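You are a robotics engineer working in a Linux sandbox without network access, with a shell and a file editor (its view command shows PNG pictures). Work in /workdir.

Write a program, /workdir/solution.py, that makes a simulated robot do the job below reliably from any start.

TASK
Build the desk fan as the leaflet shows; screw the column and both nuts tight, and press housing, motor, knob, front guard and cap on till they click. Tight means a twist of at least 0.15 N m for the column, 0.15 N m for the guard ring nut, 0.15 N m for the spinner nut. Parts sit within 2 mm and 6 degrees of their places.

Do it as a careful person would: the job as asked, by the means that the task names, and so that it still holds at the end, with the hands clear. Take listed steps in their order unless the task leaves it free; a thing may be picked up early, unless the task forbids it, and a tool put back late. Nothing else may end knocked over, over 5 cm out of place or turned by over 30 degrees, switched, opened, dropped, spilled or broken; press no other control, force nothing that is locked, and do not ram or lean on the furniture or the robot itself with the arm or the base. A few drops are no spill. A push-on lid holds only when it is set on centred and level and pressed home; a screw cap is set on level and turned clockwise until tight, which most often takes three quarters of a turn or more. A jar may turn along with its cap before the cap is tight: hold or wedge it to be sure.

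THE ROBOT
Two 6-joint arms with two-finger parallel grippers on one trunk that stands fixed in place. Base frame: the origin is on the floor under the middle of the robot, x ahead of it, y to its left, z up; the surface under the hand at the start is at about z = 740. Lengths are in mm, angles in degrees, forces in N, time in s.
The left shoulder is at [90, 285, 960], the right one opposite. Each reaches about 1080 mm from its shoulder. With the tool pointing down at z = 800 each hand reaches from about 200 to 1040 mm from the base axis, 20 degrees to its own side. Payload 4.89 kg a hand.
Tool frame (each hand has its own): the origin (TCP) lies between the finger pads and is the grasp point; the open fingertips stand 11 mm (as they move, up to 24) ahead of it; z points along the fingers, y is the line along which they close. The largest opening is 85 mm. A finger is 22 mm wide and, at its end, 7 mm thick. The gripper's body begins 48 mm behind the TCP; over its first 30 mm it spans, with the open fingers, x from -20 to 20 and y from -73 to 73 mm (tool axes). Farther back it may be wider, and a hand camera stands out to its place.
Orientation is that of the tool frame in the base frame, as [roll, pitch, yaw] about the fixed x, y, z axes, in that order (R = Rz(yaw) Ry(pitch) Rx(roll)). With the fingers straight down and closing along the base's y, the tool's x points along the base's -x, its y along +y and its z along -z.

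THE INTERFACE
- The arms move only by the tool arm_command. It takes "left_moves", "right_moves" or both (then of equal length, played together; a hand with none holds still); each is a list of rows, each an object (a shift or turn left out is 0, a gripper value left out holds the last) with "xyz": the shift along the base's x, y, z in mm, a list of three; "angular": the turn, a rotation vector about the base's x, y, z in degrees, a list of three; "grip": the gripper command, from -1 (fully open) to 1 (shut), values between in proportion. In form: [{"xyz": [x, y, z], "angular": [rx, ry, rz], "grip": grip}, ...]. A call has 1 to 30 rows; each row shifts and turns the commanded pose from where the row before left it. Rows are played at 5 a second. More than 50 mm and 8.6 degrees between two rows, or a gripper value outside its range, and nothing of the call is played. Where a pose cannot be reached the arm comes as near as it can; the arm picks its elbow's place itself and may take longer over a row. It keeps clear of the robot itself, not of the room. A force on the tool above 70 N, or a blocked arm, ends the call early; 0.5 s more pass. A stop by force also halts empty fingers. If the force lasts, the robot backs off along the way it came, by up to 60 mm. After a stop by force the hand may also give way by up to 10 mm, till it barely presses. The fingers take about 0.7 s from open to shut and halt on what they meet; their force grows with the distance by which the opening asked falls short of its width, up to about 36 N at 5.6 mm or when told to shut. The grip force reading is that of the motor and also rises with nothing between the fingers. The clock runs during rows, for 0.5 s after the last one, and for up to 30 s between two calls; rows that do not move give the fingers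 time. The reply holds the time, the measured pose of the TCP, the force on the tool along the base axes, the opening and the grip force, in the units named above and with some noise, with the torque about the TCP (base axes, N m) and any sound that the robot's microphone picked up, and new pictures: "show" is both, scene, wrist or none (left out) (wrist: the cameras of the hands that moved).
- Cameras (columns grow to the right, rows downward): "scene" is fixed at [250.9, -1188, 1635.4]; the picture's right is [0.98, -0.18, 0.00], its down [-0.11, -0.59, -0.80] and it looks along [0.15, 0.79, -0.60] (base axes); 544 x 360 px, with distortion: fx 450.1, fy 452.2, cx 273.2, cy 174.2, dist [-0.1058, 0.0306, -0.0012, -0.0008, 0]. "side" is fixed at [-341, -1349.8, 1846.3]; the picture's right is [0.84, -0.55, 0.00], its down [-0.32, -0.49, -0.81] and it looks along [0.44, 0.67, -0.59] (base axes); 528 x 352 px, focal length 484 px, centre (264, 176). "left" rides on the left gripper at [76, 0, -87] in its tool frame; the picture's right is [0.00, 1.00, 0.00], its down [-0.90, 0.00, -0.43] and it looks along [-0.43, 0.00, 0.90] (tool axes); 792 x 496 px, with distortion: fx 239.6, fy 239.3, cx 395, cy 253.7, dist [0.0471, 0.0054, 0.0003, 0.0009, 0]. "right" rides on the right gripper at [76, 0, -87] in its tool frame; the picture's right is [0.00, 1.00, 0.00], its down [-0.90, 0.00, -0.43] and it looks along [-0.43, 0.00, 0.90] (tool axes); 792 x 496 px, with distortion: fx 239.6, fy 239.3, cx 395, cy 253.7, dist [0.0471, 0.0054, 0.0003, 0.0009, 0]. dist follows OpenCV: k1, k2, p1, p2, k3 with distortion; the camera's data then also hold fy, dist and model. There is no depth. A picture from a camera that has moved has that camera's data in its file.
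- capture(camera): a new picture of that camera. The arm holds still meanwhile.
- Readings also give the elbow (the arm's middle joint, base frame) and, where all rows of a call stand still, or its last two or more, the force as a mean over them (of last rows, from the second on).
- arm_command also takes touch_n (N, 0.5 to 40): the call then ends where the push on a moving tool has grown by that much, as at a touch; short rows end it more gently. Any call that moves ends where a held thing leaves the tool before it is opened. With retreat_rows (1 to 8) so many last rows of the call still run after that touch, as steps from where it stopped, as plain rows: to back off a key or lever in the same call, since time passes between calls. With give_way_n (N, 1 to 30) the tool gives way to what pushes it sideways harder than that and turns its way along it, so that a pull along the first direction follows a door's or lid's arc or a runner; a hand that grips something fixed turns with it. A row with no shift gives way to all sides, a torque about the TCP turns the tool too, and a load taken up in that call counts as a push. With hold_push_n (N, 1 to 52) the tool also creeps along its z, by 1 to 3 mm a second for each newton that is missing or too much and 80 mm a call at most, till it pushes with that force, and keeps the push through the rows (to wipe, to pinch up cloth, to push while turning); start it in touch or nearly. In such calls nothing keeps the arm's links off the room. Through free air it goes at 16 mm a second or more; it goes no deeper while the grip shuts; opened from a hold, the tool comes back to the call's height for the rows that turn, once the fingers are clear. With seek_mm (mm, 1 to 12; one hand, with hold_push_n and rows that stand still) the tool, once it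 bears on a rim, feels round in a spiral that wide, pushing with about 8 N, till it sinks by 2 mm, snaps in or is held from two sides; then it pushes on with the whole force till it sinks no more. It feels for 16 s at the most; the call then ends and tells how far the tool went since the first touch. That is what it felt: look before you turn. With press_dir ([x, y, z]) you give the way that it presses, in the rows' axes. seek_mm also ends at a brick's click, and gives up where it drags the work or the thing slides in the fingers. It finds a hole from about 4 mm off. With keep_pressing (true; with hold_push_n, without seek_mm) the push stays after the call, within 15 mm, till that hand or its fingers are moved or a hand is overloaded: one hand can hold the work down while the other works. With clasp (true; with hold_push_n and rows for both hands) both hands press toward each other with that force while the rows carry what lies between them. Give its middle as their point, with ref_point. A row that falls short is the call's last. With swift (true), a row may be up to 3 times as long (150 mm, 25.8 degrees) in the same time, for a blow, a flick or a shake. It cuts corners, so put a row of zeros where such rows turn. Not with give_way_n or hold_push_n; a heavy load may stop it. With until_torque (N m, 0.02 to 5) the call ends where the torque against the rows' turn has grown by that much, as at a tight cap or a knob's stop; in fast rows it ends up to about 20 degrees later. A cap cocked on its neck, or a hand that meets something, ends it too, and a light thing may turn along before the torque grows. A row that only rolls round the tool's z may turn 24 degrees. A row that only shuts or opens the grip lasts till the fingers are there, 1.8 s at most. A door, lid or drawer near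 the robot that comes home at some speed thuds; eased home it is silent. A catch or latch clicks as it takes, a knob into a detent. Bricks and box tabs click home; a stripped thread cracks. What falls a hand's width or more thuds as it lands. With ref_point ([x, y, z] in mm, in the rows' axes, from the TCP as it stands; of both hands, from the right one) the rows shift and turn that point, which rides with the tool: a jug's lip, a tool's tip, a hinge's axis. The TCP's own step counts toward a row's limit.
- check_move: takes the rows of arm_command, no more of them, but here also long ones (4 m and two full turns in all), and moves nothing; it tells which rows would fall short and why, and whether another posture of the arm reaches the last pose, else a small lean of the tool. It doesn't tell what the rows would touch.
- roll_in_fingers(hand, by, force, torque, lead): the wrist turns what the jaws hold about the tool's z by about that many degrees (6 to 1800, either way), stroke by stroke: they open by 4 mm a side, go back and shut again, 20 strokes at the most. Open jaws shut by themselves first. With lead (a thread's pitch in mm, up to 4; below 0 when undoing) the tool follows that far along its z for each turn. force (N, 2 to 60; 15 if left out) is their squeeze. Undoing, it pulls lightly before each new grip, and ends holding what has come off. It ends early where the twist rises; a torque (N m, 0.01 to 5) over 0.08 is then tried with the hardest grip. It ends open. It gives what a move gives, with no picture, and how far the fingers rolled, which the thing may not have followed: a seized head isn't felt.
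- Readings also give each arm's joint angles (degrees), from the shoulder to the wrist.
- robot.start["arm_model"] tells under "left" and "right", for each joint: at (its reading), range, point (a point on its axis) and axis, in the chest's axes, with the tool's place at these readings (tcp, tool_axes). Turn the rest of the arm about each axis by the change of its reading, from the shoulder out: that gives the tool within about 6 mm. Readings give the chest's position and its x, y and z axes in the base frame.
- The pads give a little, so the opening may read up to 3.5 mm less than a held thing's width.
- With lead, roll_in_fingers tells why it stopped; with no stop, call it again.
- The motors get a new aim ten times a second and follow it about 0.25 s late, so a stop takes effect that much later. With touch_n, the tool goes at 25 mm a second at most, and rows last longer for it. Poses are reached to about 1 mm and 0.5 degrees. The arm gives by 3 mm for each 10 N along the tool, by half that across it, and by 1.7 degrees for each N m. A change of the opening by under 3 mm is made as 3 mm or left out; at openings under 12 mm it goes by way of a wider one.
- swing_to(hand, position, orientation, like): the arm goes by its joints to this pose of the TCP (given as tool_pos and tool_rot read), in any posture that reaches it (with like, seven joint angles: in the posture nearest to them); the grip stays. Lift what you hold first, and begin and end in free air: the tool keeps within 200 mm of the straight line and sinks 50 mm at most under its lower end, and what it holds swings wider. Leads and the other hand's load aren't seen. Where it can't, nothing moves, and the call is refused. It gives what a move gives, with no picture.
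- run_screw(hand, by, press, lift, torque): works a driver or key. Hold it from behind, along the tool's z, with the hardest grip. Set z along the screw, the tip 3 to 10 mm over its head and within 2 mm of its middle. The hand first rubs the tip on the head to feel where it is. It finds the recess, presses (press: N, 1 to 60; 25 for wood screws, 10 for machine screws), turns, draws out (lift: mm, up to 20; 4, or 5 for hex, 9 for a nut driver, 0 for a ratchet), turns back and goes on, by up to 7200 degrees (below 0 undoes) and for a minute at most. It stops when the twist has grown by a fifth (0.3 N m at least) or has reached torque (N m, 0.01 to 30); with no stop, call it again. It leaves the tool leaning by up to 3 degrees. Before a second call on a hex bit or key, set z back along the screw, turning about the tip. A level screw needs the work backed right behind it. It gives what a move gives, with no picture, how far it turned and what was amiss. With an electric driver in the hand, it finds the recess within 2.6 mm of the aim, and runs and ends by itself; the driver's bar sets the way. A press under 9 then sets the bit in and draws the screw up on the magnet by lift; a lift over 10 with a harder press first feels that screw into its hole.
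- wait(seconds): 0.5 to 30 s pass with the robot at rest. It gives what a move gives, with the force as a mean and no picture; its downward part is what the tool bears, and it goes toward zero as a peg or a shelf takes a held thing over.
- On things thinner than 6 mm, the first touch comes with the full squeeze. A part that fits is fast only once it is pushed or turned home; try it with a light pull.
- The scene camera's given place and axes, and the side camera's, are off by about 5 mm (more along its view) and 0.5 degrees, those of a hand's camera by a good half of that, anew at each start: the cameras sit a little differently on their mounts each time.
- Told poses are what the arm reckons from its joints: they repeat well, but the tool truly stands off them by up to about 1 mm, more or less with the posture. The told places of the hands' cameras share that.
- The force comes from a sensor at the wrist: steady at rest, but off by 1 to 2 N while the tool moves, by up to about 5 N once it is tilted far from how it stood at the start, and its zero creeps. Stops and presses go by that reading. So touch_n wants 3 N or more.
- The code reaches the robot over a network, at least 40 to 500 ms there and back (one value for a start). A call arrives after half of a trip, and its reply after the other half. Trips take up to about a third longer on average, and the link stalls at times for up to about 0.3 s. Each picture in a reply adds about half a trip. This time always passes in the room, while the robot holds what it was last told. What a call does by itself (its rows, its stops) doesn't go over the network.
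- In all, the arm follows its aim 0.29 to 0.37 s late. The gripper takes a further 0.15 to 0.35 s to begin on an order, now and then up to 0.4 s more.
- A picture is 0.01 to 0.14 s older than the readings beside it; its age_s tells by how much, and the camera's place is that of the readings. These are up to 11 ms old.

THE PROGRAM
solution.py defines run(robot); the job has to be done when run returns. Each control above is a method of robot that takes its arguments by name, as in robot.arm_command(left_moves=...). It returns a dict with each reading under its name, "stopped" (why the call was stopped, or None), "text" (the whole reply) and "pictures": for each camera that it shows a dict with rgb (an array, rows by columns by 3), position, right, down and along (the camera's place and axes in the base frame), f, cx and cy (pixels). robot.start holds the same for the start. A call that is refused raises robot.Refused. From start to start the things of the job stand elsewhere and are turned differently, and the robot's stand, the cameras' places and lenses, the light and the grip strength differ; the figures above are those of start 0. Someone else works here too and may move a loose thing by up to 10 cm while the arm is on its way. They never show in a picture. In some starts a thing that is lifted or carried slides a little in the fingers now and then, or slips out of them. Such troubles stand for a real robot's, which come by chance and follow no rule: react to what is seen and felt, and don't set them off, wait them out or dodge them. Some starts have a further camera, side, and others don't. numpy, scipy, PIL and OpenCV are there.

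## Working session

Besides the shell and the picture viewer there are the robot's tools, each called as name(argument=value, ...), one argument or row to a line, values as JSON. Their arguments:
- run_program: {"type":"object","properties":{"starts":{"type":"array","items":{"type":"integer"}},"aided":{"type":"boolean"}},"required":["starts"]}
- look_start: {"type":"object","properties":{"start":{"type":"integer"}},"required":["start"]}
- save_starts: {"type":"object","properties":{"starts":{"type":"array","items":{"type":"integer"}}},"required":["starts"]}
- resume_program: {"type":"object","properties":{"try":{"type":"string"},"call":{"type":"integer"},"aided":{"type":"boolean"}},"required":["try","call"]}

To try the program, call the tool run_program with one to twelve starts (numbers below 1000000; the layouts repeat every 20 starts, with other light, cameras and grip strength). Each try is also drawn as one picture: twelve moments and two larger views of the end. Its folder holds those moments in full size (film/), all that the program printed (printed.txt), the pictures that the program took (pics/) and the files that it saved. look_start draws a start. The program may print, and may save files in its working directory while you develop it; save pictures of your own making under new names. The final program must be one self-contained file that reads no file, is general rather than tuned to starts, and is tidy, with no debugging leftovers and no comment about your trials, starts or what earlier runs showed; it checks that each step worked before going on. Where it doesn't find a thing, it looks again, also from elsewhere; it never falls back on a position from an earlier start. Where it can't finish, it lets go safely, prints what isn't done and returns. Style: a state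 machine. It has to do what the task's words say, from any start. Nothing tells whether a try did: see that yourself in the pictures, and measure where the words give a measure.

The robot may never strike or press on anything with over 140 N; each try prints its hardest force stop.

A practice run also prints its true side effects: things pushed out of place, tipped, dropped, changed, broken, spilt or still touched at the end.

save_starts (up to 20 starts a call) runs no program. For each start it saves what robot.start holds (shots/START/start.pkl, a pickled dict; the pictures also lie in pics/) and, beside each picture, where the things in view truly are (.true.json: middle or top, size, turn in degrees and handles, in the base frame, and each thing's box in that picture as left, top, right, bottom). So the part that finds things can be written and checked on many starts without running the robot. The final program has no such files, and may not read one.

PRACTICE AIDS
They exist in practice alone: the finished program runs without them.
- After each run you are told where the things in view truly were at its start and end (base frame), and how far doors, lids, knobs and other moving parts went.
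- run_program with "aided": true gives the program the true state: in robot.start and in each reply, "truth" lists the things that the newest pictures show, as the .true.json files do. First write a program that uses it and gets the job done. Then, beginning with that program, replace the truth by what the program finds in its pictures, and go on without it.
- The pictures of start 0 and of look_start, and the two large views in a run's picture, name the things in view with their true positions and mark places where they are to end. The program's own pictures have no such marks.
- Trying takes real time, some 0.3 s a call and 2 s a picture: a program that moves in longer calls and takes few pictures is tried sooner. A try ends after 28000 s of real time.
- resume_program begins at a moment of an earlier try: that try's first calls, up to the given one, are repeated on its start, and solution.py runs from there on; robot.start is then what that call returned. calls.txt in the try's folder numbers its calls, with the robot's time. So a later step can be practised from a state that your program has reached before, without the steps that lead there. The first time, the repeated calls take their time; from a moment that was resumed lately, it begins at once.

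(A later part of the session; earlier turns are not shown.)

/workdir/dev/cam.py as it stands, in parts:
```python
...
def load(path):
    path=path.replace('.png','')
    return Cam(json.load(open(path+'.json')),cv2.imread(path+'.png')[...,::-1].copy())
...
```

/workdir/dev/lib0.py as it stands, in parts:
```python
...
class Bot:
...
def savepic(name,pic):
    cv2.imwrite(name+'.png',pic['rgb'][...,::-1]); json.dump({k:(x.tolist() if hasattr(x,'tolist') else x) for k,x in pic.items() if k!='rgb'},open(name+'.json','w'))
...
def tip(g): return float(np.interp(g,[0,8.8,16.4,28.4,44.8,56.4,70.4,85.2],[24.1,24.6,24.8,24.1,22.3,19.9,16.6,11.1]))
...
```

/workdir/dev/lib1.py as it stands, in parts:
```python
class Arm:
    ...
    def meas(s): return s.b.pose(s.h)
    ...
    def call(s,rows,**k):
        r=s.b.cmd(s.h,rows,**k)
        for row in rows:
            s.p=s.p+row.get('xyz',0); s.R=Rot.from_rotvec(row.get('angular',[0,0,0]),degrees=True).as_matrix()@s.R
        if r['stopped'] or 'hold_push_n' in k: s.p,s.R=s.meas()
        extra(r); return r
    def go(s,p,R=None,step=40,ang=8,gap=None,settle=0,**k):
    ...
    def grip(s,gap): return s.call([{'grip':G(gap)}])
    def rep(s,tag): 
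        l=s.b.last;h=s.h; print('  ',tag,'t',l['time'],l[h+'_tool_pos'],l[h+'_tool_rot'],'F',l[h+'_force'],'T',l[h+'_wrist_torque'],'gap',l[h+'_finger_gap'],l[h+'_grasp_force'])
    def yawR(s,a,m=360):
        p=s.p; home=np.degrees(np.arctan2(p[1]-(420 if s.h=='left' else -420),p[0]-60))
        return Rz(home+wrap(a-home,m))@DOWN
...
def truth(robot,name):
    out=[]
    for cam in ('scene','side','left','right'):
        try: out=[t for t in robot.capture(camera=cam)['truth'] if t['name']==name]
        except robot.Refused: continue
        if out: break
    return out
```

```bash
cd /workdir; head -c 6000 runs/008_start12/printed.txt; cat dev/cam.py dev/meas.py; cat /tmp/cal.py
```

```text
speed knob
   shut t 118.9 [693.8, -1.5, 770.2] [179.8, 0.1, -179.8] F [0.9, 0.0, 0.1] T [0.02, 0.14, 0.02] gap 21.8 31.0
   hover t 123.6 [595.8, 13.4, 817.4] [179.8, 0.1, -179.8] F [0.4, -0.2, 0.0] T [0.04, 0.08, 0.02] gap 21.8 32.4
      >> stopped in row 7 (left hand): the force on the tool changed by as much as was asked; the commanded pose now lies on the row's line, as far along as the tool got
   touch t 125.6 [596.3, 12.9, 811.0] [179.8, 0.1, -179.8] F [0.4, -0.1, -0.1] T [0.01, 0.08, -0.01] gap 21.8 32.2
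   bottom at 780.8
   5 t 127.3 [596.4, 12.4, 805.8] [179.9, 0.2, -179.8] F [-0.3, 1.0, 5.9] T [-0.09, 0.1, 0.01] gap 21.8 31.8
   bottom at 775.5999999999999
   10 t 129.0 [596.2, 12.6, 805.7] [179.9, 0.3, -179.8] F [1.0, 0.2, 8.3] T [-0.08, 0.11, 0.01] gap 21.8 31.9
   bottom at 775.5
   15 t 130.7 [596.5, 12.4, 805.3] [-180.0, 0.4, -179.8] F [0.4, 0.2, 15.0] T [0.01, 0.21, 0.0] gap 21.8 31.9
   bottom at 775.0999999999999
      >> heard: snap
   20 t 132.4 [596.4, 12.2, 804.5] [180.0, 0.2, -179.8] F [-2.1, 0.1, 19.6] T [0.06, 0.31, 0.02] gap 21.8 31.2
   bottom at 774.3
   25 t 134.1 [596.5, 12.0, 804.4] [179.9, 0.3, -179.8] F [-1.8, 0.9, 23.9] T [0.11, 0.27, 0.02] gap 21.8 32.1
   bottom at 774.1999999999999
   truth speed knob ([596.0, 14.0, 782.0], -103.0, 0, [774.0, 789.0])
   truth desk fan base ([597.0, 50.0, 769.0], -4.0, 0, [740.0, 798.0])
column
   shut t 146.5 [512.9, 376.9, 789.4] [180.0, -0.4, 179.7] F [0.7, 0.1, 0.5] T [-0.02, 0.12, 0.01] gap 27.9 31.5
   hover t 153.0 [596.9, 49.9, 839.9] [180.0, -0.4, 179.7] F [0.8, 0.5, 0.1] T [0.06, 0.05, 0.0] gap 27.9 32.0
      >> stopped in row 5 (left hand): the force on the tool changed by as much as was asked; the commanded pose now lies on the row's line, as far along as the tool got
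   touch t 154.6 [596.7, 49.5, 836.8] [180.0, -0.5, 179.7] F [0.8, -0.6, -0.4] T [0.04, 0.12, 0.01] gap 27.9 31.6
   bottom at 787.4
      >> the left tool went since the first touch: [-1.0, 3.2, 0.0]
   seek t 171.9 [595.9, 52.9, 836.6] [-179.8, -0.1, 178.7] F [-4.2, -4.5, 9.6] T [0.04, 0.06, 0.01] gap 27.9 32.1
   bottom at 787.2
   truth column ([596.0, 53.0, 821.0], -111.0, 0, [787.0, 854.0])
   turn t 174.4 [596.0, 53.1, 836.4] [-179.8, -0.1, 131.7] F [-2.6, -5.0, 7.9] T [-0.11, 0.11, 0.01] gap 27.9 32.0
   bottom at 787.0
   truth column ([596.0, 53.0, 820.0], -158.0, 0, [787.0, 853.0])
   truth desk fan base ([596.0, 53.0, 769.0], -7.0, 0, [740.0, 798.0])
   turn t 176.4 [596.0, 53.2, 836.2] [-179.8, 0.0, 83.6] F [-3.1, -2.2, 8.7] T [-0.09, 0.15, -0.01] gap 27.9 31.7
   bottom at 786.8000000000001
   truth column ([596.0, 53.0, 820.0], 154.0, 0, [787.0, 853.0])
   truth desk fan base ([596.0, 53.0, 769.0], -7.0, 0, [740.0, 798.0])
   turn t 178.2 [595.7, 53.4, 836.0] [180.0, 0.0, 35.7] F [-2.7, -3.1, 6.5] T [0.09, 0.33, 0.04] gap 27.9 31.8
   bottom at 786.6
   truth column ([596.0, 53.0, 820.0], 106.0, 0, [787.0, 853.0])
   truth desk fan base ([596.0, 53.0, 769.0], -7.0, 0, [740.0, 798.0])
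      >> fingers rolled: 720.0
      >> strokes: 5
   roll t 231.6 [596.8, 53.6, 834.5] [179.6, 0.1, 35.7] F [0.1, 0.8, -0.1] T [-0.12, 0.04, 0.0] gap 41.5 0.0
   truth column ([597.0, 53.0, 818.0], 106.0, 0, [785.0, 851.0])
   truth desk fan base ([597.0, 53.0, 769.0], -8.0, 0, [740.0, 798.0])
      >> fingers rolled: 720.0
      >> strokes: 5
   roll t 286.7 [596.1, 52.5, 835.1] [-179.9, 0.5, 36.0] F [-0.2, 0.7, 0.1] T [-0.08, -0.02, -0.01] gap 41.1 0.0
   truth column ([597.0, 52.0, 817.0], 109.0, 0, [784.0, 850.0])
   truth desk fan base ([597.0, 52.0, 769.0], -130.0, 0, [740.0, 798.0])
      >> fingers rolled: 720.0
      >> strokes: 5
   roll t 341.0 [597.2, 53.7, 835.5] [-179.7, 0.5, 35.9] F [-0.5, 0.7, -0.9] T [-0.08, -0.06, 0.0] gap 41.1 0.0
   truth column ([597.0, 53.0, 817.0], 114.0, 0, [784.0, 850.0])
   truth desk fan base ([597.0, 53.0, 769.0], -124.0, 0, [740.0, 798.0])
import numpy as np, cv2, json, pickle
class Cam:
    def __init__(s,d,rgb=None):
        s.p=np.array(d['position'],float); s.R=np.array([d['right'],d['down'],d['along']],float)
        u,_,v=np.linalg.svd(s.R); s.R=u@v
        s.K=np.array([[d['f'],0,d['cx']],[0,d.get('fy',d['f']),d['cy']],[0,0,1]]); s.dist=np.array(d.get('dist',[0]*5),float)
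        s.rgb=d.get('rgb',rgb)
    def proj(s,P):
        P=np.asarray(P,float); c=(P-s.p)@s.R.T; x=c[...,0]/c[...,2]; y=c[...,1]/c[...,2]; r=x*x+y*y
        k1,k2,p1,p2,k3=s.dist; g=1+k1*r+k2*r*r+k3*r**3
        xd=x*g+2*p1*x*y+p2*(r+2*x*x); yd=y*g+p1*(r+2*y*y)+2*p2*x*y
        return np.stack([s.K[0,0]*xd+s.K[0,2],s.K[1,1]*yd+s.K[1,2]],-1)
    def ray(s,uv):
        uv=np.asarray(uv,float).reshape(-1,1,2)
        n=cv2.undistortPointsIter(uv,s.K,s.dist,None,None,(3,50,1e-9)).reshape(-1,2)
        d=np.c_[n,np.ones(len(n))]@s.R; return d/np.linalg.norm(d,axis=1)[:,None]
    def onz(s,uv,z):
        d=s.ray(uv); return s.p+d*((z-s.p[2])/d[:,2])[:,None]
    def ortho(s,c,z,half,res):
        n=int(2*half/res); g=(np.arange(n)-(n-1)/2)*res
        X,Y=np.meshgrid(c[0]+g,c[1]-g); uv=s.proj(np.stack([X,Y,np.full_like(X,z)],-1)).astype(np.float32)
        return cv2.remap(s.rgb,uv[...,0],uv[...,1],cv2.INTER_CUBIC)
def load(path):
    path=path.replace('.png','')
    return Cam(json.load(open(path+'.json')),cv2.imread(path+'.png')[...,::-1].copy())
def tri(obs):
    A=np.zeros((3,3));b=np.zeros(3)
    for c,uv in obs:
        d=c.ray(uv)[0]; M=np.eye(3)-np.outer(d,d); A+=M; b+=M@c.p
    return np.linalg.solve(A,b)
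def aim(c,P,half,n=420,gain=1.0):
    """virtual upright camera aimed at P; half = half width in mm at P"""
    P=np.asarray(P,float); a=P-c.p; D=np.linalg.norm(a); a/=D
    r=np.cross(a,[0,0,1.]); 
    if np.linalg.norm(r)<0.05: r=-c.R[0]-a*(a@-c.R[0])
    r/=np.linalg.norm(r); d=np.cross(a,r)
    g=(np.arange(n)-(n-1)/2)*2*half/n; X,Y=np.meshgrid(g,g)
    uv=c.proj(P+X[...,None]*r+Y[...,None]*d).astype(np.float32)
    return np.clip(cv2.remap(c.rgb,uv[...,0],uv[...,1],cv2.INTER_CUBIC)*gain,0,255).astype(np.uint8)
def sheet(ims,cols,path,labels=None):
    ims=[np.ascontiguousarray(i) for i in ims]
    if labels:
        for i,l in zip(ims,labels): cv2.putText(i,str(l),(4,16),0,0.5,(255,255,0),1)
    while len(ims)%cols: ims.append(ims[0]*0)
    cv2.imwrite(path,np.vstack([np.hstack(ims[i:i+cols]) for i in range(0,len(ims),cols)])[...,::-1])
def plane(c,P,r,d,half,res,grid=10,gam=0.8):
    P=np.asarray(P,float);r=np.asarray(r,float);d=np.asarray(d,float)
    n=int(2*half/res); g=(np.arange(n)-(n-1)/2)*res; X,Y=np.meshgrid(g,g)
    uv=c.proj(P+X[...,None]*r+Y[...,None]*d).astype(np.float32)
    im=cv2.remap(c.rgb,uv[...,0],uv[...,1],cv2.INTER_CUBIC)
    im=(255*(im/255.)**gam).astype(np.uint8); o=im.copy()
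    for k in np.arange(-(half//grid)*grid,half,grid):
        q=int(round(k/res+(n-1)/2)); col=(255,0,0) if k==0 else (0,255,255)
        cv2.line(o,(q,0),(q,n),col,1); cv2.line(o,(0,q),(n,q),col,1)
    return cv2.addWeighted(im,0.75,o,0.25,0)
def top(c,P,yaw,half,res,grid=10,gam=0.8):
    a=np.radians(yaw); return plane(c,P,[np.cos(a),np.sin(a),0],[np.sin(a),-np.cos(a),0],half,res,grid,gam)
import sys,glob,json; sys.path.insert(0,'/workdir/dev')
from cam import *
from scipy.optimize import least_squares
from scipy.spatial.transform import Rotation as Rot
def ld(p):
    c=load(p); c.p0=c.p.copy(); c.R0=c.R.copy(); c.f=cv2.GaussianBlur(c.rgb.astype(np.float32),(0,0),0.6); c.meta=json.load(open(p.replace('.png','')+'.json')); return c
def setm(c,m):
    c.p=c.p0+m[:3]@c.R0; c.R=Rot.from_rotvec(m[3:],degrees=True).as_matrix()@c.R0
def samp(c,uv):
    sh=uv.shape[:-1]; u=uv.reshape(-1,sh[-1],2).astype(np.float32)
    return cv2.remap(c.f,u[...,0],u[...,1],cv2.INTER_CUBIC).reshape(sh+(3,))
def circ(C,r,z,a): return np.c_[C[0]+r*np.cos(a),C[1]+r*np.sin(a),np.full(len(a),740.+z)]
def snap(c,P,Q,reach):
    uv=c.proj(P); t=c.proj(Q)-uv; t/=np.linalg.norm(t,axis=1)[:,None]; n=np.c_[t[:,1],-t[:,0]]
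    s=np.arange(-reach-1,reach+1.01,0.25); pr=sum(samp(c,uv[:,None]+n[:,None]*s[:,None]+t[:,None]*k) for k in (-1,0,1))/3
    g=np.linalg.norm(pr[:,4:]-pr[:,:-4],axis=-1); s=s[2:-2]
    k=np.argmax(g*np.exp(-s**2/(2*reach**2)),1); i=np.arange(len(k))
    for _ in range(3):
        k=np.clip(k,1,len(s)-2); k=k+np.argmax(np.c_[g[i,k-1],g[i,k],g[i,k+1]],1)-1
    k=np.clip(k,1,len(s)-2); a,b,d=g[i,k-1],g[i,k],g[i,k+1]
    off=s[k]+0.25*np.clip(0.5*(a-d)/(a-2*b+d-1e-6),-1,1)
    return uv+n*off[:,None],n,b
import sys; sys.path.insert(0,'/workdir/dev')
from meas import *
# name, centre, circles (r,z,side)
sets={'l':[('base_cover',(432,127),[(10.6,30,'near'),(62,21,'far')]),('desk_fan_base',(450,-33),[(55.5,20,'near')]),],
      'r':[('guard_ring_nut',(343,-291),[(18.2,13,'near'),(24.2,13,'far')]),('hub_cap',(582,-58),[(21.5,12,'far')]),('desk_fan_base',(450,-33),[(55.5,20,'near')]),('motor_housing',(370,-206),[(14.3,60,'all')]),('front_guard',(510,-405),[(18.8,54,'far')])]}
out={}
for h,S in sets.items():
    V={n:[ld(f) for f in sorted(glob.glob(f'runs/006_start0/{h}_{n}_?.png'))] for n,_,_ in S}
    x=np.r_[np.zeros(6),np.concatenate([np.r_[C,np.ravel([k[:2] for k in cs])] for _,C,cs in S])].astype(float); x0=x.copy()
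    for reach in (5,4,3,2,1.5,1.5):
        obs=[];i=6
        for n,_,cs in S:
            for j,(r,z,side) in enumerate(cs):
                for c in V[n]:
                    setm(c,x[:6]); a=np.linspace(0,2*np.pi,80,endpoint=False); C=x[i:i+2]; r,z=x[i+2+2*j:i+4+2*j]
                    P=circ(C,r,z,a); d=(P[:,:2]-C)/r; e=((c.p-P)[:,:2]*d).sum(1)/(c.p[2]-P[:,2])
                    # 'near' for holes: wall hidden when the camera is outside; 'far' for outer edges
                    m={'near':e>0.02,'far':e<-0.02,'all':e<9}[side]
                    uv=c.proj(P); m&=(uv[:,1]>5)&((uv[:,1]<285)|((abs(uv[:,0]-395)<60)&(uv[:,1]<390)))
                    a=a[m]
                    if len(a)<3: continue
                    q,nn,w=snap(c,circ(C,r,z,a),circ(C,r,z,a+0.01),reach); obs.append((c,i,j,a,q,nn,n))
            i+=2+2*len(cs)
        def res(x,split=False):
            o=[]
            for c,i,j,a,q,nn,n in obs:
                setm(c,x[:6]); o.append(((c.proj(circ(x[i:i+2],*x[i+2+2*j:i+4+2*j],a))-q)*nn).sum(1))
            return o if split else np.r_[np.concatenate(o),(x-x0)*np.r_[[.1]*6,[0.3]*(len(x)-6)]]
        x=least_squares(res,x,loss='cauchy',f_scale=0.15*reach).x
    print(h,np.round(x[:6],2),np.round(x[6:],2),np.median(abs(res(x))))
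    print([ (o[6][:6],round(float(np.median(abs(r))),2)) for o,r in zip(obs,res(x,True))])
    out[h]=x[:6].tolist()
json.dump(out,open('/tmp/mount0.json','w'))
```

View /workdir/start0/pics/000_scene.png

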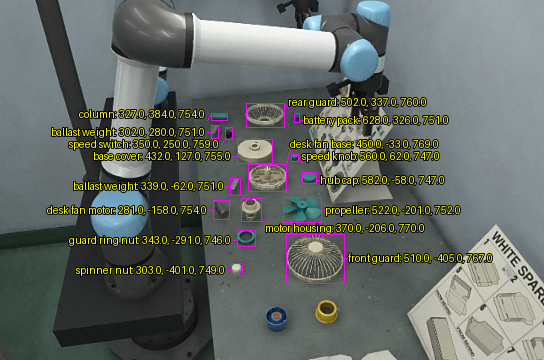

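```bash
cd /workdir; ls runs/008_start12 runs/008_start12/* | head -60; cat runs/008_start12/calls.txt | tail -60; python3 - <<'E'
import json
t=json.load(open('shots/12/pics/000_scene.true.json')) if __import__('os').path.exists('shots/12/pics/000_scene.true.json') else None
print(t)
E
ls shots/12 shots/12/pics
```

```text
runs/008_start12/after_137.8.json
runs/008_start12/after_137.8.png
runs/008_start12/calls.txt
runs/008_start12/film.png
runs/008_start12/hover_123.6.json
runs/008_start12/hover_123.6.png
runs/008_start12/hover_153.0.json
runs/008_start12/hover_153.0.png
runs/008_start12/printed.txt
runs/008_start12/solution.py

runs/008_start12:
after_137.8.json
after_137.8.png
calls.txt
film
film.png
hover_123.6.json
hover_123.6.png
hover_153.0.json
hover_153.0.png
pics
printed.txt
solution.py

runs/008_start12/film:
00_0s.png
01_24s.png
02_46s.png
03_71s.png
04_94s.png
05_118s.png
06_138s.png
07_172s.png
08_177s.png
09_232s.png
10_287s.png
11_341s.png

runs/008_start12/pics:
072_left.json
072_left.png
073_scene.json
073_scene.png
082_left.json
082_left.png
092_left.json
092_left.png
093_scene.json
093_scene.png
094_scene.json
094_scene.png
095_scene.json
095_scene.png
104_left.json
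104_left.png
109_scene.json
109_scene.png
112_scene.json
112_scene.png
44 88.8 s arm_command
45 90.3 s arm_command
46 92.4 s arm_command
47 93.9 s arm_command
48 98.8 s arm_command
49 100.8 s arm_command
50 104.6 s arm_command
51 107.2 s arm_command
52 108.9 s arm_command
53 110.8 s arm_command
54 111.0 s capture
55 111.9 s arm_command
56 114.8 s arm_command
57 116.1 s arm_command
58 117.6 s arm_command
59 118.9 s arm_command
60 120.4 s arm_command
61 121.9 s arm_command
62 123.6 s arm_command
63 125.6 s arm_command
64 127.3 s arm_command
65 129.0 s arm_command
66 130.7 s arm_command
67 132.4 s arm_command
68 134.1 s arm_command
69 136.3 s arm_command
70 137.8 s arm_command
71 137.9 s capture
72 138.0 s capture
73 138.1 s capture
74 139.1 s arm_command
75 141.8 s arm_command
76 142.9 s arm_command
77 144.6 s arm_command
78 146.5 s arm_command
79 148.0 s arm_command
80 151.5 s arm_command
81 153.0 s arm_command
82 154.6 s arm_command
83 171.9 s arm_command
84 172.0 s capture
85 172.9 s arm_command
86 174.4 s arm_command
87 174.5 s capture
88 174.6 s capture
89 176.4 s arm_command
90 176.5 s capture
91 176.6 s capture
92 178.2 s arm_command
93 178.2 s capture
94 178.3 s capture
95 231.6 s roll_in_fingers
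96 231.6 s capture
97 231.7 s capture
98 286.7 s roll_in_fingers
99 286.8 s capture
100 286.9 s capture
101 341.0 s roll_in_fingers
102 341.1 s capture
103 341.2 s capture
{'time_s': 0.0, 'things': [{'name': 'desk fan base', 'centre': [598.0, 48.0, 769.0], 'size': [124.0, 124.0, 58.0], 'yaw': -3.0, 'tilt': 0, 'foot_top_z': [740.0, 798.0], 'box': [286, 130, 324, 156]}, {'name': 'ballast weight', 'centre': [570.0, 209.0, 751.0], 'size': [16.0, 56.0, 22.0], 'yaw': 95.0, 'tilt': 0, 'foot_top_z': [740.0, 762.0], 'box': [300, 109, 311, 117]}, {'name': 'ballast weight', 'centre': [517.0, 308.0, 751.0], 'size': [16.0, 56.0, 22.0], 'yaw': -73.0, 'tilt': 0, 'foot_top_z': [740.0, 762.0], 'box': [292, 92, 304, 97]}, {'name': 'battery pack', 'centre': [621.0, 343.0, 751.0], 'size': [34.0, 20.0, 22.0], 'yaw': -75.0, 'tilt': 0, 'foot_top_z': [740.0, 762.0]}, {'name': 'speed switch', 'centre': [494.0, 79.0, 759.0], 'size': [20.0, 20.0, 39.0], 'yaw': 150.0, 'tilt': 0, 'foot_top_z': [740.0, 779.0], 'box': [273, 124, 281, 136]}, {'name': 'base cover', 'centre': [762.0, 143.0, 755.0], 'size': [124.0, 124.0, 30.0], 'yaw': -168.0, 'tilt': 0, 'foot_top_z': [740.0, 770.0], 'box': [339, 120, 377, 148]}, {'name': 'rear guard', 'centre': [758.0, 357.0, 760.0], 'size': [148.0, 148.0, 40.0], 'yaw': -103.0, 'tilt': 0, 'foot_top_z': [740.0, 780.0], 'box': [345, 81, 385, 108]}, {'name': 'propeller', 'centre': [702.0, -192.0, 752.0], 'size': [114.0, 112.0, 24.0], 'yaw': 138.0, 'tilt': 0, 'foot_top_z': [740.0, 764.0], 'box': [303, 187, 342, 217]}, {'name': 'column', 'centre': [513.0, 376.0, 773.0], 'size': [28.0, 28.0, 66.0], 'yaw': -111.0, 'tilt': 0, 'foot_top_z': [740.0, 806.0], 'box': [299, 72, 305, 90]}, {'name': 'speed knob', 'centre': [693.0, -1.0, 747.0], 'size': [22.0, 22.0, 15.0], 'yaw': -102.0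, 'tilt': 0, 'foot_top_z': [740.0, 755.0], 'box': [327, 154, 334, 162]}, {'name': 'motor housing', 'centre': [538.0, -150.0, 770.0], 'size': [56.0, 56.0, 60.0], 'yaw': 95.0, 'tilt': 0, 'foot_top_z': [740.0, 800.0], 'box': [263, 164, 281, 186]}, {'name': 'desk fan motor', 'centre': [534.0, -255.0, 778.0], 'size': [28.0, 28.0, 76.0], 'yaw': -109.0, 'tilt': 0, 'foot_top_z': [740.0, 816.0], 'box': [256, 188, 265, 210]}, {'name': 'guard ring nut', 'centre': [540.0, -337.0, 746.0], 'size': [49.0, 49.0, 13.0], 'yaw': -74.0, 'tilt': 0, 'foot_top_z': [740.0, 753.0], 'box': [245, 219, 263, 235]}, {'name': 'spinner nut', 'centre': [459.0, -270.0, 749.0], 'size': [26.0, 26.0, 18.0], 'yaw': -99.0, 'tilt': 0, 'foot_top_z': [740.0, 758.0], 'box': [230, 198, 239, 208]}, {'name': 'front guard', 'centre': [761.0, -381.0, 767.0], 'size': [149.0, 149.0, 54.0], 'yaw': -107.0, 'tilt': 0, 'foot_top_z': [740.0, 794.0], 'box': [301, 232, 358, 283]}, {'name': 'hub cap', 'centre': [786.0, -62.0, 747.0], 'size': [44.0, 44.0, 13.0], 'yaw': 60.0, 'tilt': 0, 'foot_top_z': [740.0, 753.0], 'box': [349, 171, 364, 183]}]}
shots/12:
pics
start.pkl

shots/12/pics:
000_left.json
000_left.png
000_left.true.json
000_right.json
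000_right.png
000_right.true.json
000_scene.json
000_scene.png
000_scene.true.json
000_side.json
000_side.png
000_side.true.json
```

```bash
cd /workdir; cat > dev/e8.py <<'E'
def run(robot):
    b=Bot(robot); b.last=robot.wait(seconds=0.5); A={h:Arm(b,h) for h in ('left','right')}
    def find(n):
        o=truth(robot,n); return o[0] if o else None
    def tr(*ns):
        for n in ns:
            x=find(n); print('   truth',n,x and (x['centre'],x['yaw'],x['tilt'],x['foot_top_z']))
    def pick(h,name,w,depth,off=(0,0),yaw=0):
        a=A[h]; print(name); t=find(name); c=np.array(t['centre'],float); c[:2]+=off; top=t['foot_top_z'][1]; z=top-depth+tip(w)
        a.go([a.p[0],a.p[1],max(a.p[2],1000)]); a.go([c[0],c[1],a.p[2]],a.yawR(yaw),gap=w+16); g=np.array([c[0],c[1],z])
        a.go(g+[0,0,20]); a.go(g,step=5,touch_n=5); a.grip(0); a.rep('shut'); return a,a.meas()[0][2]-740
    def to(a,xy,zb,dz,hi):
        a.go([a.p[0],a.p[1],hi+dz],step=25); a.go([xy[0],xy[1],hi+dz],step=25); a.go([xy[0],xy[1],zb+dz+4],step=15,settle=2,show='wrist'); savepic('hover_'+str(b.last['time']),b.last['pictures'][a.h]); a.rep('hover')
        a.go(a.p-[0,0,44],step=1.5,touch_n=4); a.rep('touch'); print('   bottom at',a.meas()[0][2]-dz)
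    def leave(a,w):
        a.grip(w+8); a.go(a.p+[0,0,60],step=15,show='wrist'); savepic('after_'+str(b.last['time']),b.last['pictures'][a.h])
    a=A['left']; a.grip(0)
    for tq in (0.1,0.1,0.1,0.1):
        a.call([{}]*4,hold_push_n=20)
        a.call([{'angular':[0,0,-2]}]*15,hold_push_n=20,until_torque=tq); a.rep('tight'); tr('column','desk fan base')
    leave(a,28); a.go([600,400,1000],a.yawR(0))
    C=np.array(find('column')['centre'],float)
    a,dz=pick('right','motor housing',36,12); to(a,C,850,dz,870)
    for f in (5,10,15,20,25,30): a.call([{}]*5,hold_push_n=f); a.rep(f); print('   bottom at',a.meas()[0][2]-dz)
    leave(a,36); tr('motor housing','column')
    a,dz=pick('right','desk fan motor',28,48); to(a,C,900,dz,920)
    for f in (5,10,15,20,25,30): a.call([{}]*5,hold_push_n=f); a.rep(f); print('   bottom at',a.meas()[0][2]-dz)
    leave(a,28); tr('desk fan motor','motor housing')
E
cat dev/lib0.py dev/lib1.py dev/e8.py > solution.py
```

```text
(no output)
```

resume_program(
  try="008_start12",
  call=103,
  aided=true,
)

```text
start 12: the program ran to its end; ended at 426 s after 62 calls; force stops 0; side effects: none; picture: runs/009_start12/film.png
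truly, at the start (base frame, mm): desk fan base middle [598.0, 48.0, 769.0], turned -3.0 degrees; ballast weight middle [570.0, 209.0, 751.0], turned 95.0 degrees; ballast weight middle [517.0, 308.0, 751.0], turned -73.0 degrees; battery pack middle [621.0, 343.0, 751.0], turned -75.0 degrees; speed switch middle [494.0, 79.0, 759.0], turned 150.0 degrees; base cover middle [762.0, 143.0, 755.0], turned -168.0 degrees; rear guard middle [758.0, 357.0, 760.0], turned -103.0 degrees; propeller middle [702.0, -192.0, 752.0], turned 138.0 degrees; column middle [513.0, 376.0, 773.0], turned -111.0 degrees; speed knob middle [693.0, -1.0, 747.0], turned -102.0 degrees; motor housing middle [538.0, -150.0, 770.0], turned 95.0 degrees; desk fan motor middle [534.0, -255.0, 778.0], turned -109.0 degrees; guard ring nut middle [540.0, -337.0, 746.0], turned -74.0 degrees; spinner nut middle [459.0, -270.0, 749.0], turned -99.0 degrees; front guard middle [761.0, -381.0, 767.0], turned -107.0 degrees; hub cap middle [786.0, -62.0, 747.0], turned 60.0 degrees
truly, at the end (base frame, mm): desk fan base middle [598.0, 52.0, 769.0], turned -121.0 degrees; ballast weight middle [560.0, 358.0, 751.0], turned -75.0 degrees; base cover middle [598.0, 52.0, 769.0], turned -121.0 degrees; rear guard middle [758.0, 357.0, 760.0], turned -103.0 degrees; propeller middle [702.0, -192.0, 752.0], turned 138.0 degrees; column middle [598.0, 52.0, 817.0], turned 115.0 degrees; speed knob middle [567.0, 71.0, 782.0], turned 139.0 degrees; motor housing middle [598.0, 52.0, 869.0], turned 95.0 degrees; desk fan motor middle [598.0, 52.0, 911.0], turned -107.0 degrees; guard ring nut middle [540.0, -337.0, 746.0], turned -74.0 degrees; spinner nut middle [459.0, -270.0, 749.0], turned -99.0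 degrees; front guard middle [761.0, -381.0, 767.0], turned -107.0 degrees; hub cap middle [786.0, -62.0, 747.0], turned 60.0 degrees; desk fan leaflet middle [950.0, -37.0, 873.0], turned -90.0 degrees
truly, parts that move: white spares box left front ear turns from 90 (shut) to 0 (open) degrees: -0 at the start, -0 to -0 on the way, -0 at the end
 840.5
   5 t 381.1 [597.3, 52.0, 911.6] [180.0, 0.1, -180.0] F [-0.5, -0.1, 3.9] T [0.01, -0.1, 0.0] gap 35.7 31.7
   bottom at 840.3000000000001
   10 t 382.8 [597.3, 52.2, 911.4] [-179.9, 0.2, 180.0] F [-1.7, -0.8, 9.9] T [-0.03, -0.07, 0.01] gap 35.7 32.2
   bottom at 840.1
   15 t 384.5 [597.4, 52.4, 911.3] [-179.9, 0.2, 180.0] F [-2.0, -1.6, 13.9] T [-0.04, 0.03, 0.01] gap 35.7 31.7
   bottom at 840.0
   20 t 386.2 [597.6, 52.6, 910.8] [-180.0, 0.2, 180.0] F [-2.3, -1.5, 18.9] T [-0.06, 0.02, 0.01] gap 35.7 31.6
   bottom at 839.5
      >> heard: snap
   25 t 387.9 [597.9, 52.5, 908.1] [179.8, 0.3, 179.8] F [-4.3, -0.8, 21.9] T [-0.03, 0.08, -0.08] gap 35.7 31.2
   bottom at 836.8000000000001
   30 t 389.6 [597.8, 52.5, 907.1] [179.9, 0.3, 179.9] F [-6.9, -1.7, 30.8] T [-0.17, 0.09, -0.06] gap 35.7 31.9
   bottom at 835.8000000000001
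   truth motor housing ([597.0, 52.0, 869.0], 96.0, 0, [839.0, 899.0])
   truth column ([597.0, 52.0, 817.0], 115.0, 0, [784.0, 850.0])
desk fan motor
   shut t 402.7 [533.2, -255.0, 777.2] [-179.9, -0.1, 179.8] F [-0.5, -0.4, 0.5] T [0.04, -0.07, 0.01] gap 27.9 31.7
   hover t 409.6 [595.8, 51.8, 926.5] [180.0, -0.2, 179.8] F [-0.7, 1.9, 0.3] T [-0.02, -0.06, 0.01] gap 27.9 32.0
      >> stopped in row 5 (right hand): the force on the tool changed by as much as was asked; the commanded pose now lies on the row's line, as far along as the tool got
   touch t 411.3 [595.9, 51.9, 922.8] [-179.9, -0.1, 179.8] F [-0.7, -0.5, 1.6] T [0.08, -0.07, 0.0] gap 27.9 32.0
   bottom at 885.5999999999999
   5 t 413.0 [595.9, 51.7, 922.7] [180.0, -0.1, 179.9] F [-1.2, 0.4, 3.7] T [0.13, -0.09, 0.01] gap 27.9 31.8
   bottom at 885.5
   10 t 414.7 [596.0, 51.8, 922.7] [180.0, -0.1, 179.9] F [-1.8, -0.6, 7.8] T [0.1, -0.06, 0.0] gap 27.9 31.6
   bottom at 885.5
   15 t 416.4 [596.1, 51.9, 922.6] [180.0, 0.0, 179.9] F [-2.9, -1.4, 14.0] T [0.09, -0.05, 0.01] gap 27.9 31.7
   bottom at 885.4
   20 t 418.1 [596.0, 51.6, 922.5] [179.8, 0.2, 179.9] F [-1.7, 0.9, 17.3] T [0.11, -0.05, 0.0] gap 27.9 32.0
   bottom at 885.3
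   25 t 419.8 [596.1, 51.9, 922.4] [179.9, 0.4, 179.8] F [-2.4, -1.9, 25.4] T [0.05, -0.04, 0.0] gap 27.9 32.0
   bottom at 885.1999999999999
   30 t 421.5 [596.1, 51.9, 922.4] [179.9, 0.4, 179.8] F [-3.1, -2.5, 29.2] T [0.05, -0.04, 0.01] gap 27.9 32.0
   bottom at 885.1999999999999
   truth desk fan motor ([598.0, 52.0, 911.0], -107.0, 0, [873.0, 949.0])
   truth motor housing ([598.0, 52.0, 869.0], 95.0, 0, [839.0, 899.0])
```

```bash
cd /workdir; cat runs/009_start12/printed.txt | cut -c1-220 | head -40; tail -70 runs/009_start12/calls.txt | tr '\n' ';'
```

```text
      >> stopped in row 2 (left hand): the torque grew by the amount asked; the commanded pose is now the measured one
   tight t 346.0 [597.5, 53.5, 835.4] [-179.8, 0.4, 35.5] F [-0.8, -0.1, 0.6] T [-0.04, -0.13, -0.22] gap 27.5 32.2
   truth column ([597.0, 53.0, 817.0], 114.0, 0, [784.0, 850.0])
   truth desk fan base ([597.0, 53.0, 769.0], -124.0, 0, [740.0, 798.0])
      >> stopped in row 2 (left hand): the torque grew by the amount asked; the commanded pose is now the measured one
   tight t 348.6 [597.6, 53.4, 835.4] [-179.9, 0.4, 35.3] F [-1.3, 0.6, 1.3] T [-0.05, -0.2, -0.17] gap 27.2 31.4
   truth column ([597.0, 52.0, 817.0], 114.0, 0, [784.0, 850.0])
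   truth desk fan base ([597.0, 52.0, 769.0], -123.0, 0, [740.0, 798.0])
      >> stopped in row 2 (left hand): the torque grew by the amount asked; the commanded pose is now the measured one
   tight t 351.3 [597.7, 53.0, 835.3] [180.0, 0.3, 35.2] F [-0.8, 1.0, 1.2] T [-0.06, 0.04, -0.28] gap 27.5 32.1
   truth column ([597.0, 52.0, 817.0], 114.0, 0, [784.0, 850.0])
   truth desk fan base ([597.0, 52.0, 769.0], -122.0, 0, [740.0, 798.0])
      >> stopped in row 2 (left hand): the torque grew by the amount asked; the commanded pose is now the measured one
   tight t 353.9 [597.9, 52.9, 835.2] [180.0, 0.3, 35.1] F [-0.8, 0.9, 1.9] T [-0.03, 0.01, -0.07] gap 27.5 32.1
   truth column ([597.0, 52.0, 817.0], 115.0, 0, [784.0, 850.0])
   truth desk fan base ([597.0, 52.0, 769.0], -121.0, 0, [740.0, 798.0])
motor housing
   shut t 370.3 [537.8, -149.8, 811.3] [180.0, 0.0, -180.0] F [-0.2, -0.3, 0.7] T [0.05, -0.03, 0.0] gap 35.7 31.3
   hover t 376.2 [597.8, 51.9, 925.5] [180.0, 0.0, -180.0] F [-0.4, -0.2, 0.3] T [0.03, -0.06, 0.0] gap 35.7 31.1
      >> stopped in row 12 (right hand): the force on the tool changed by as much as was asked; the commanded pose now lies on the row's line, as far along as the tool got
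   touch t 379.4 [597.3, 51.9, 911.8] [180.0, 0.0, -180.0] F [-0.3, -0.2, 2.1] T [0.06, -0.07, 0.01] gap 35.7 32.2
   bottom at 840.5
   5 t 381.1 [597.3, 52.0, 911.6] [180.0, 0.1, -180.0] F [-0.5, -0.1, 3.9] T [0.01, -0.1, 0.0] gap 35.7 31.7
   bottom at 840.3000000000001
   10 t 382.8 [597.3, 52.2, 911.4] [-179.9, 0.2, 180.0] F [-1.7, -0.8, 9.9] T [-0.03, -0.07, 0.01] gap 35.7 32.2
   bottom at 840.1
   15 t 384.5 [597.4, 52.4, 911.3] [-179.9, 0.2, 180.0] F [-2.0, -1.6, 13.9] T [-0.04, 0.03, 0.01] gap 35.7 31.7
   bottom at 840.0
   20 t 386.2 [597.6, 52.6, 910.8] [-180.0, 0.2, 180.0] F [-2.3, -1.5, 18.9] T [-0.06, 0.02, 0.01] gap 35.7 31.6
   bottom at 839.5
      >> heard: snap
   25 t 387.9 [597.9, 52.5, 908.1] [179.8, 0.3, 179.8] F [-4.3, -0.8, 21.9] T [-0.03, 0.08, -0.08] gap 35.7 31.2
   bottom at 836.8000000000001
   30 t 389.6 [597.8, 52.5, 907.1] [179.9, 0.3, 179.9] F [-6.9, -1.7, 30.8] T [-0.17, 0.09, -0.06] gap 35.7 31.9
   bottom at 835.8000000000001
   truth motor housing ([597.0, 52.0, 869.0], 96.0, 0, [839.0, 899.0])
   truth column ([597.0, 52.0, 817.0], 115.0, 0, [784.0, 850.0])
desk fan motor
   shut t 402.7 [533.2, -255.0, 777.2] [-179.9, -0.1, 179.8] F [-0.5, -0.4, 0.5] T [0.04, -0.07, 0.01] gap 27.9 31.7
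   hover t 409.6 [595.8, 51.8, 926.5] [180.0, -0.2, 179.8] F [-0.7, 1.9, 0.3] T [-0.02, -0.06, 0.01] gap 27.9 32.0
96 231.6 s capture;97 231.7 s capture;98 286.7 s roll_in_fingers;99 286.8 s capture;100 286.9 s capture;101 341.0 s roll_in_fingers;102 341.1 s capture;103 341.2 s capture;104 342.3 s wait;105 343.6 s arm_command;106 345.1 s arm_command;107 346.0 s arm_command;108 346.1 s capture;109 346.2 s capture;110 347.8 s arm_command;111 348.6 s arm_command;112 348.7 s capture;113 348.8 s capture;114 350.4 s arm_command;115 351.3 s arm_command;116 351.4 s capture;117 351.5 s capture;118 353.0 s arm_command;119 353.9 s arm_command;120 354.0 s capture;121 354.1 s capture;122 355.5 s arm_command;123 357.0 s arm_command;124 361.6 s arm_command;125 361.6 s capture;126 361.8 s capture;127 362.7 s arm_command;128 364.8 s arm_command;129 366.7 s arm_command;130 368.4 s arm_command;131 370.3 s arm_command;132 372.2 s arm_command;133 374.7 s arm_command;134 376.2 s arm_command;135 379.4 s arm_command;136 381.1 s arm_command;137 382.8 s arm_command;138 384.5 s arm_command;139 386.2 s arm_command;140 387.9 s arm_command;141 389.6 s arm_command;142 392.1 s arm_command;143 393.6 s arm_command;144 393.8 s capture;145 393.9 s capture;146 394.0 s capture;147 394.9 s arm_command;148 397.4 s arm_command;149 399.1 s arm_command;150 400.6 s arm_command;151 402.7 s arm_command;152 404.8 s arm_command;153 408.1 s arm_command;154 409.6 s arm_command;155 411.3 s arm_command;156 413.0 s arm_command;157 414.7 s arm_command;158 416.4 s arm_command;159 418.1 s arm_command;160 419.8 s arm_command;161 421.5 s arm_command;162 424.1 s arm_command;163 425.6 s arm_command;164 425.7 s capture;165 425.8 s capture;
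```

```bash
cd /workdir; cat > dev/e9.py <<'E'
def run(robot):
    b=Bot(robot); b.last=robot.wait(seconds=0.5); A={h:Arm(b,h) for h in ('left','right')}
    def find(n):
        o=truth(robot,n); return o[0] if o else None
    def tr(*ns):
        print('   truth',[(lambda x:x and (x['yaw'],x['centre']))(find(n)) for n in ns])
    a=A['left']; a.grip(0)
    a.call([{}]*8,hold_push_n=25); a.rep('push')
    for i in range(14):
        a.call([{'angular':[0,0,-0.5 if i<6 else -2]}]*2+[{}]*3,hold_push_n=25); a.rep('tight'); tr('column','desk fan base')
E
cat dev/lib0.py dev/lib1.py dev/e9.py > solution.py
```

```text
(no output)
```

resume_program(
  try="008_start12",
  call=103,
  aided=true,
)

```text
start 12: the program ran to its end; ended at 373 s after 45 calls; force stops 0; side effects: df column is still touched; picture: runs/010_start12/film.png
truly, at the start (base frame, mm): desk fan base middle [598.0, 48.0, 769.0], turned -3.0 degrees; ballast weight middle [570.0, 209.0, 751.0], turned 95.0 degrees; ballast weight middle [517.0, 308.0, 751.0], turned -73.0 degrees; battery pack middle [621.0, 343.0, 751.0], turned -75.0 degrees; speed switch middle [494.0, 79.0, 759.0], turned 150.0 degrees; base cover middle [762.0, 143.0, 755.0], turned -168.0 degrees; rear guard middle [758.0, 357.0, 760.0], turned -103.0 degrees; propeller middle [702.0, -192.0, 752.0], turned 138.0 degrees; column middle [513.0, 376.0, 773.0], turned -111.0 degrees; speed knob middle [693.0, -1.0, 747.0], turned -102.0 degrees; motor housing middle [538.0, -150.0, 770.0], turned 95.0 degrees; desk fan motor middle [534.0, -255.0, 778.0], turned -109.0 degrees; guard ring nut middle [540.0, -337.0, 746.0], turned -74.0 degrees; spinner nut middle [459.0, -270.0, 749.0], turned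 -99.0 degrees; front guard middle [761.0, -381.0, 767.0], turned -107.0 degrees; hub cap middle [786.0, -62.0, 747.0], turned 60.0 degrees
truly, at the end (base frame, mm): desk fan base middle [598.0, 52.0, 769.0], turned -126.0 degrees; base cover middle [597.0, 52.0, 769.0], turned -126.0 degrees; rear guard middle [758.0, 357.0, 760.0], turned -103.0 degrees; propeller middle [702.0, -192.0, 752.0], turned 138.0 degrees; column middle [598.0, 52.0, 817.0], turned 107.0 degrees; speed knob middle [568.0, 73.0, 782.0], turned 134.0 degrees; motor housing middle [538.0, -150.0, 770.0], turned 95.0 degrees; desk fan motor middle [534.0, -255.0, 778.0], turned -109.0 degrees; guard ring nut middle [540.0, -337.0, 746.0], turned -74.0 degrees; spinner nut middle [459.0, -270.0, 749.0], turned -99.0 degrees; front guard middle [761.0, -381.0, 767.0], turned -107.0 degrees; hub cap middle [786.0, -62.0, 747.0], turned 60.0 degrees; blue motor middle [575.0, -575.0, 754.0], turned -90.0 degrees; desk fan leaflet middle [950.0, -37.0, 873.0], turned -90.0 degrees; yellow duct middle [695.0, -575.0, 753.0], turned -90.0 degrees; white spares box left front ear middle [532.0, -703.0, 741.0], turned to -0.0 degrees (shut 90.0, open 0.0)
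truly, parts that move: white spares box left front ear turns from 90 (shut) to 0 (open) degrees: -0 at the start, -0 to -0 on the way, -0 at the end
5 31.5
   truth [(113.0, [597.0, 52.0, 817.0]), (-124.0, [597.0, 52.0, 769.0])]
   tight t 349.5 [598.0, 53.5, 835.2] [180.0, 0.6, 34.4] F [-2.7, 1.5, 24.8] T [-0.06, 0.03, 0.19] gap 27.2 31.9
   truth [(113.0, [597.0, 52.0, 817.0]), (-124.0, [597.0, 52.0, 769.0])]
   tight t 351.5 [598.1, 53.4, 835.0] [179.9, 0.5, 33.4] F [-2.1, 0.9, 24.6] T [0.04, 0.07, 0.21] gap 27.5 31.7
   truth [(113.0, [597.0, 52.0, 817.0]), (-124.0, [597.0, 52.0, 769.0])]
   tight t 353.4 [598.2, 53.3, 834.8] [-179.9, 0.5, 32.2] F [-2.6, 1.3, 25.0] T [-0.05, 0.05, 0.23] gap 27.5 31.9
   truth [(112.0, [597.0, 52.0, 817.0]), (-125.0, [597.0, 52.0, 769.0])]
   tight t 355.4 [598.3, 53.3, 834.8] [179.9, 0.4, 31.5] F [-1.9, 1.1, 25.1] T [-0.05, 0.15, 0.27] gap 27.5 31.7
   truth [(112.0, [597.0, 52.0, 817.0]), (-125.0, [597.0, 52.0, 769.0])]
   tight t 357.3 [598.2, 53.3, 834.7] [180.0, 0.5, 30.3] F [-2.6, 1.3, 25.0] T [-0.19, 0.12, 0.19] gap 27.5 31.5
   truth [(111.0, [597.0, 52.0, 817.0]), (-125.0, [597.0, 52.0, 769.0])]
   tight t 359.2 [598.4, 53.3, 834.2] [179.9, 0.5, 26.6] F [-2.6, 0.6, 25.5] T [0.02, 0.05, 0.36] gap 27.5 31.8
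   truth [(110.0, [597.0, 52.0, 817.0]), (-125.0, [597.0, 52.0, 769.0])]
   tight t 361.2 [598.9, 53.2, 833.1] [179.9, 0.5, 22.2] F [-1.6, 0.8, 24.6] T [-0.02, 0.11, 0.31] gap 27.9 31.9
   truth [(109.0, [598.0, 52.0, 817.0]), (-125.0, [598.0, 52.0, 769.0])]
   tight t 363.1 [598.8, 52.7, 832.3] [-179.8, 0.5, 18.2] F [-1.7, 0.7, 23.6] T [-0.03, 0.08, 0.23] gap 27.9 31.7
   truth [(109.0, [598.0, 52.0, 817.0]), (-126.0, [598.0, 52.0, 769.0])]
   tight t 365.0 [598.8, 52.9, 831.7] [-179.9, 0.4, 14.5] F [1.5, -0.5, 24.2] T [-0.15, 0.09, 0.22] gap 27.9 31.2
   truth [(108.0, [598.0, 52.0, 817.0]), (-126.0, [598.0, 52.0, 769.0])]
   tight t 367.0 [599.0, 52.6, 830.8] [-180.0, 0.1, 10.2] F [-1.6, -2.2, 24.9] T [0.06, 0.01, 0.16] gap 27.5 31.7
   truth [(108.0, [598.0, 52.0, 817.0]), (-126.0, [598.0, 52.0, 769.0])]
   tight t 368.9 [598.8, 52.6, 830.0] [180.0, 0.2, 6.3] F [0.5, -0.3, 26.2] T [-0.16, 0.01, 0.27] gap 27.2 31.4
   truth [(108.0, [598.0, 52.0, 817.0]), (-126.0, [598.0, 52.0, 769.0])]
   tight t 370.9 [599.1, 52.7, 829.4] [-180.0, 0.4, 2.4] F [1.0, -1.9, 24.0] T [-0.02, 0.0, 0.32] gap 27.5 32.0
   truth [(107.0, [598.0, 52.0, 817.0]), (-126.0, [598.0, 52.0, 769.0])]
   tight t 372.9 [599.0, 52.4, 828.7] [-179.9, 0.3, -1.4] F [0.4, -1.8, 24.2] T [-0.04, -0.06, 0.27] gap 27.9 32.6
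   truth [(107.0, [598.0, 52.0, 817.0]), (-126.0, [598.0, 52.0, 769.0])]
```

```bash
cd /workdir; ls runs/009_start12; python3 -c "
import json,glob
for f in sorted(glob.glob('runs/009_start12/*_*.json')): print(f,json.load(open(f))['position'])
for f in sorted(glob.glob('runs/008_start12/*_*.json')): print(f,json.load(open(f))['position'])
"
```

```text
after_357.0.json
after_357.0.png
after_393.6.json
after_393.6.png
after_425.6.json
after_425.6.png
calls.txt
film
film.png
hover_376.2.json
hover_376.2.png
hover_409.6.json
hover_409.6.png
pics
printed.txt
solution.py
runs/009_start12/after_357.0.json [660.9, 98.0, 981.7]
runs/009_start12/after_393.6.json [521.8, 51.5, 1038.8]
runs/009_start12/after_425.6.json [519.8, 50.9, 1054.6]
runs/009_start12/hover_376.2.json [521.4, 51.4, 1011.5]
runs/009_start12/hover_409.6.json [519.9, 51.4, 1012.8]
runs/008_start12/after_137.8.json [519.9, 13.3, 940.5]
runs/008_start12/hover_123.6.json [519.5, 12.7, 904.0]
runs/008_start12/hover_153.0.json [521.8, 50.4, 927.3]
```

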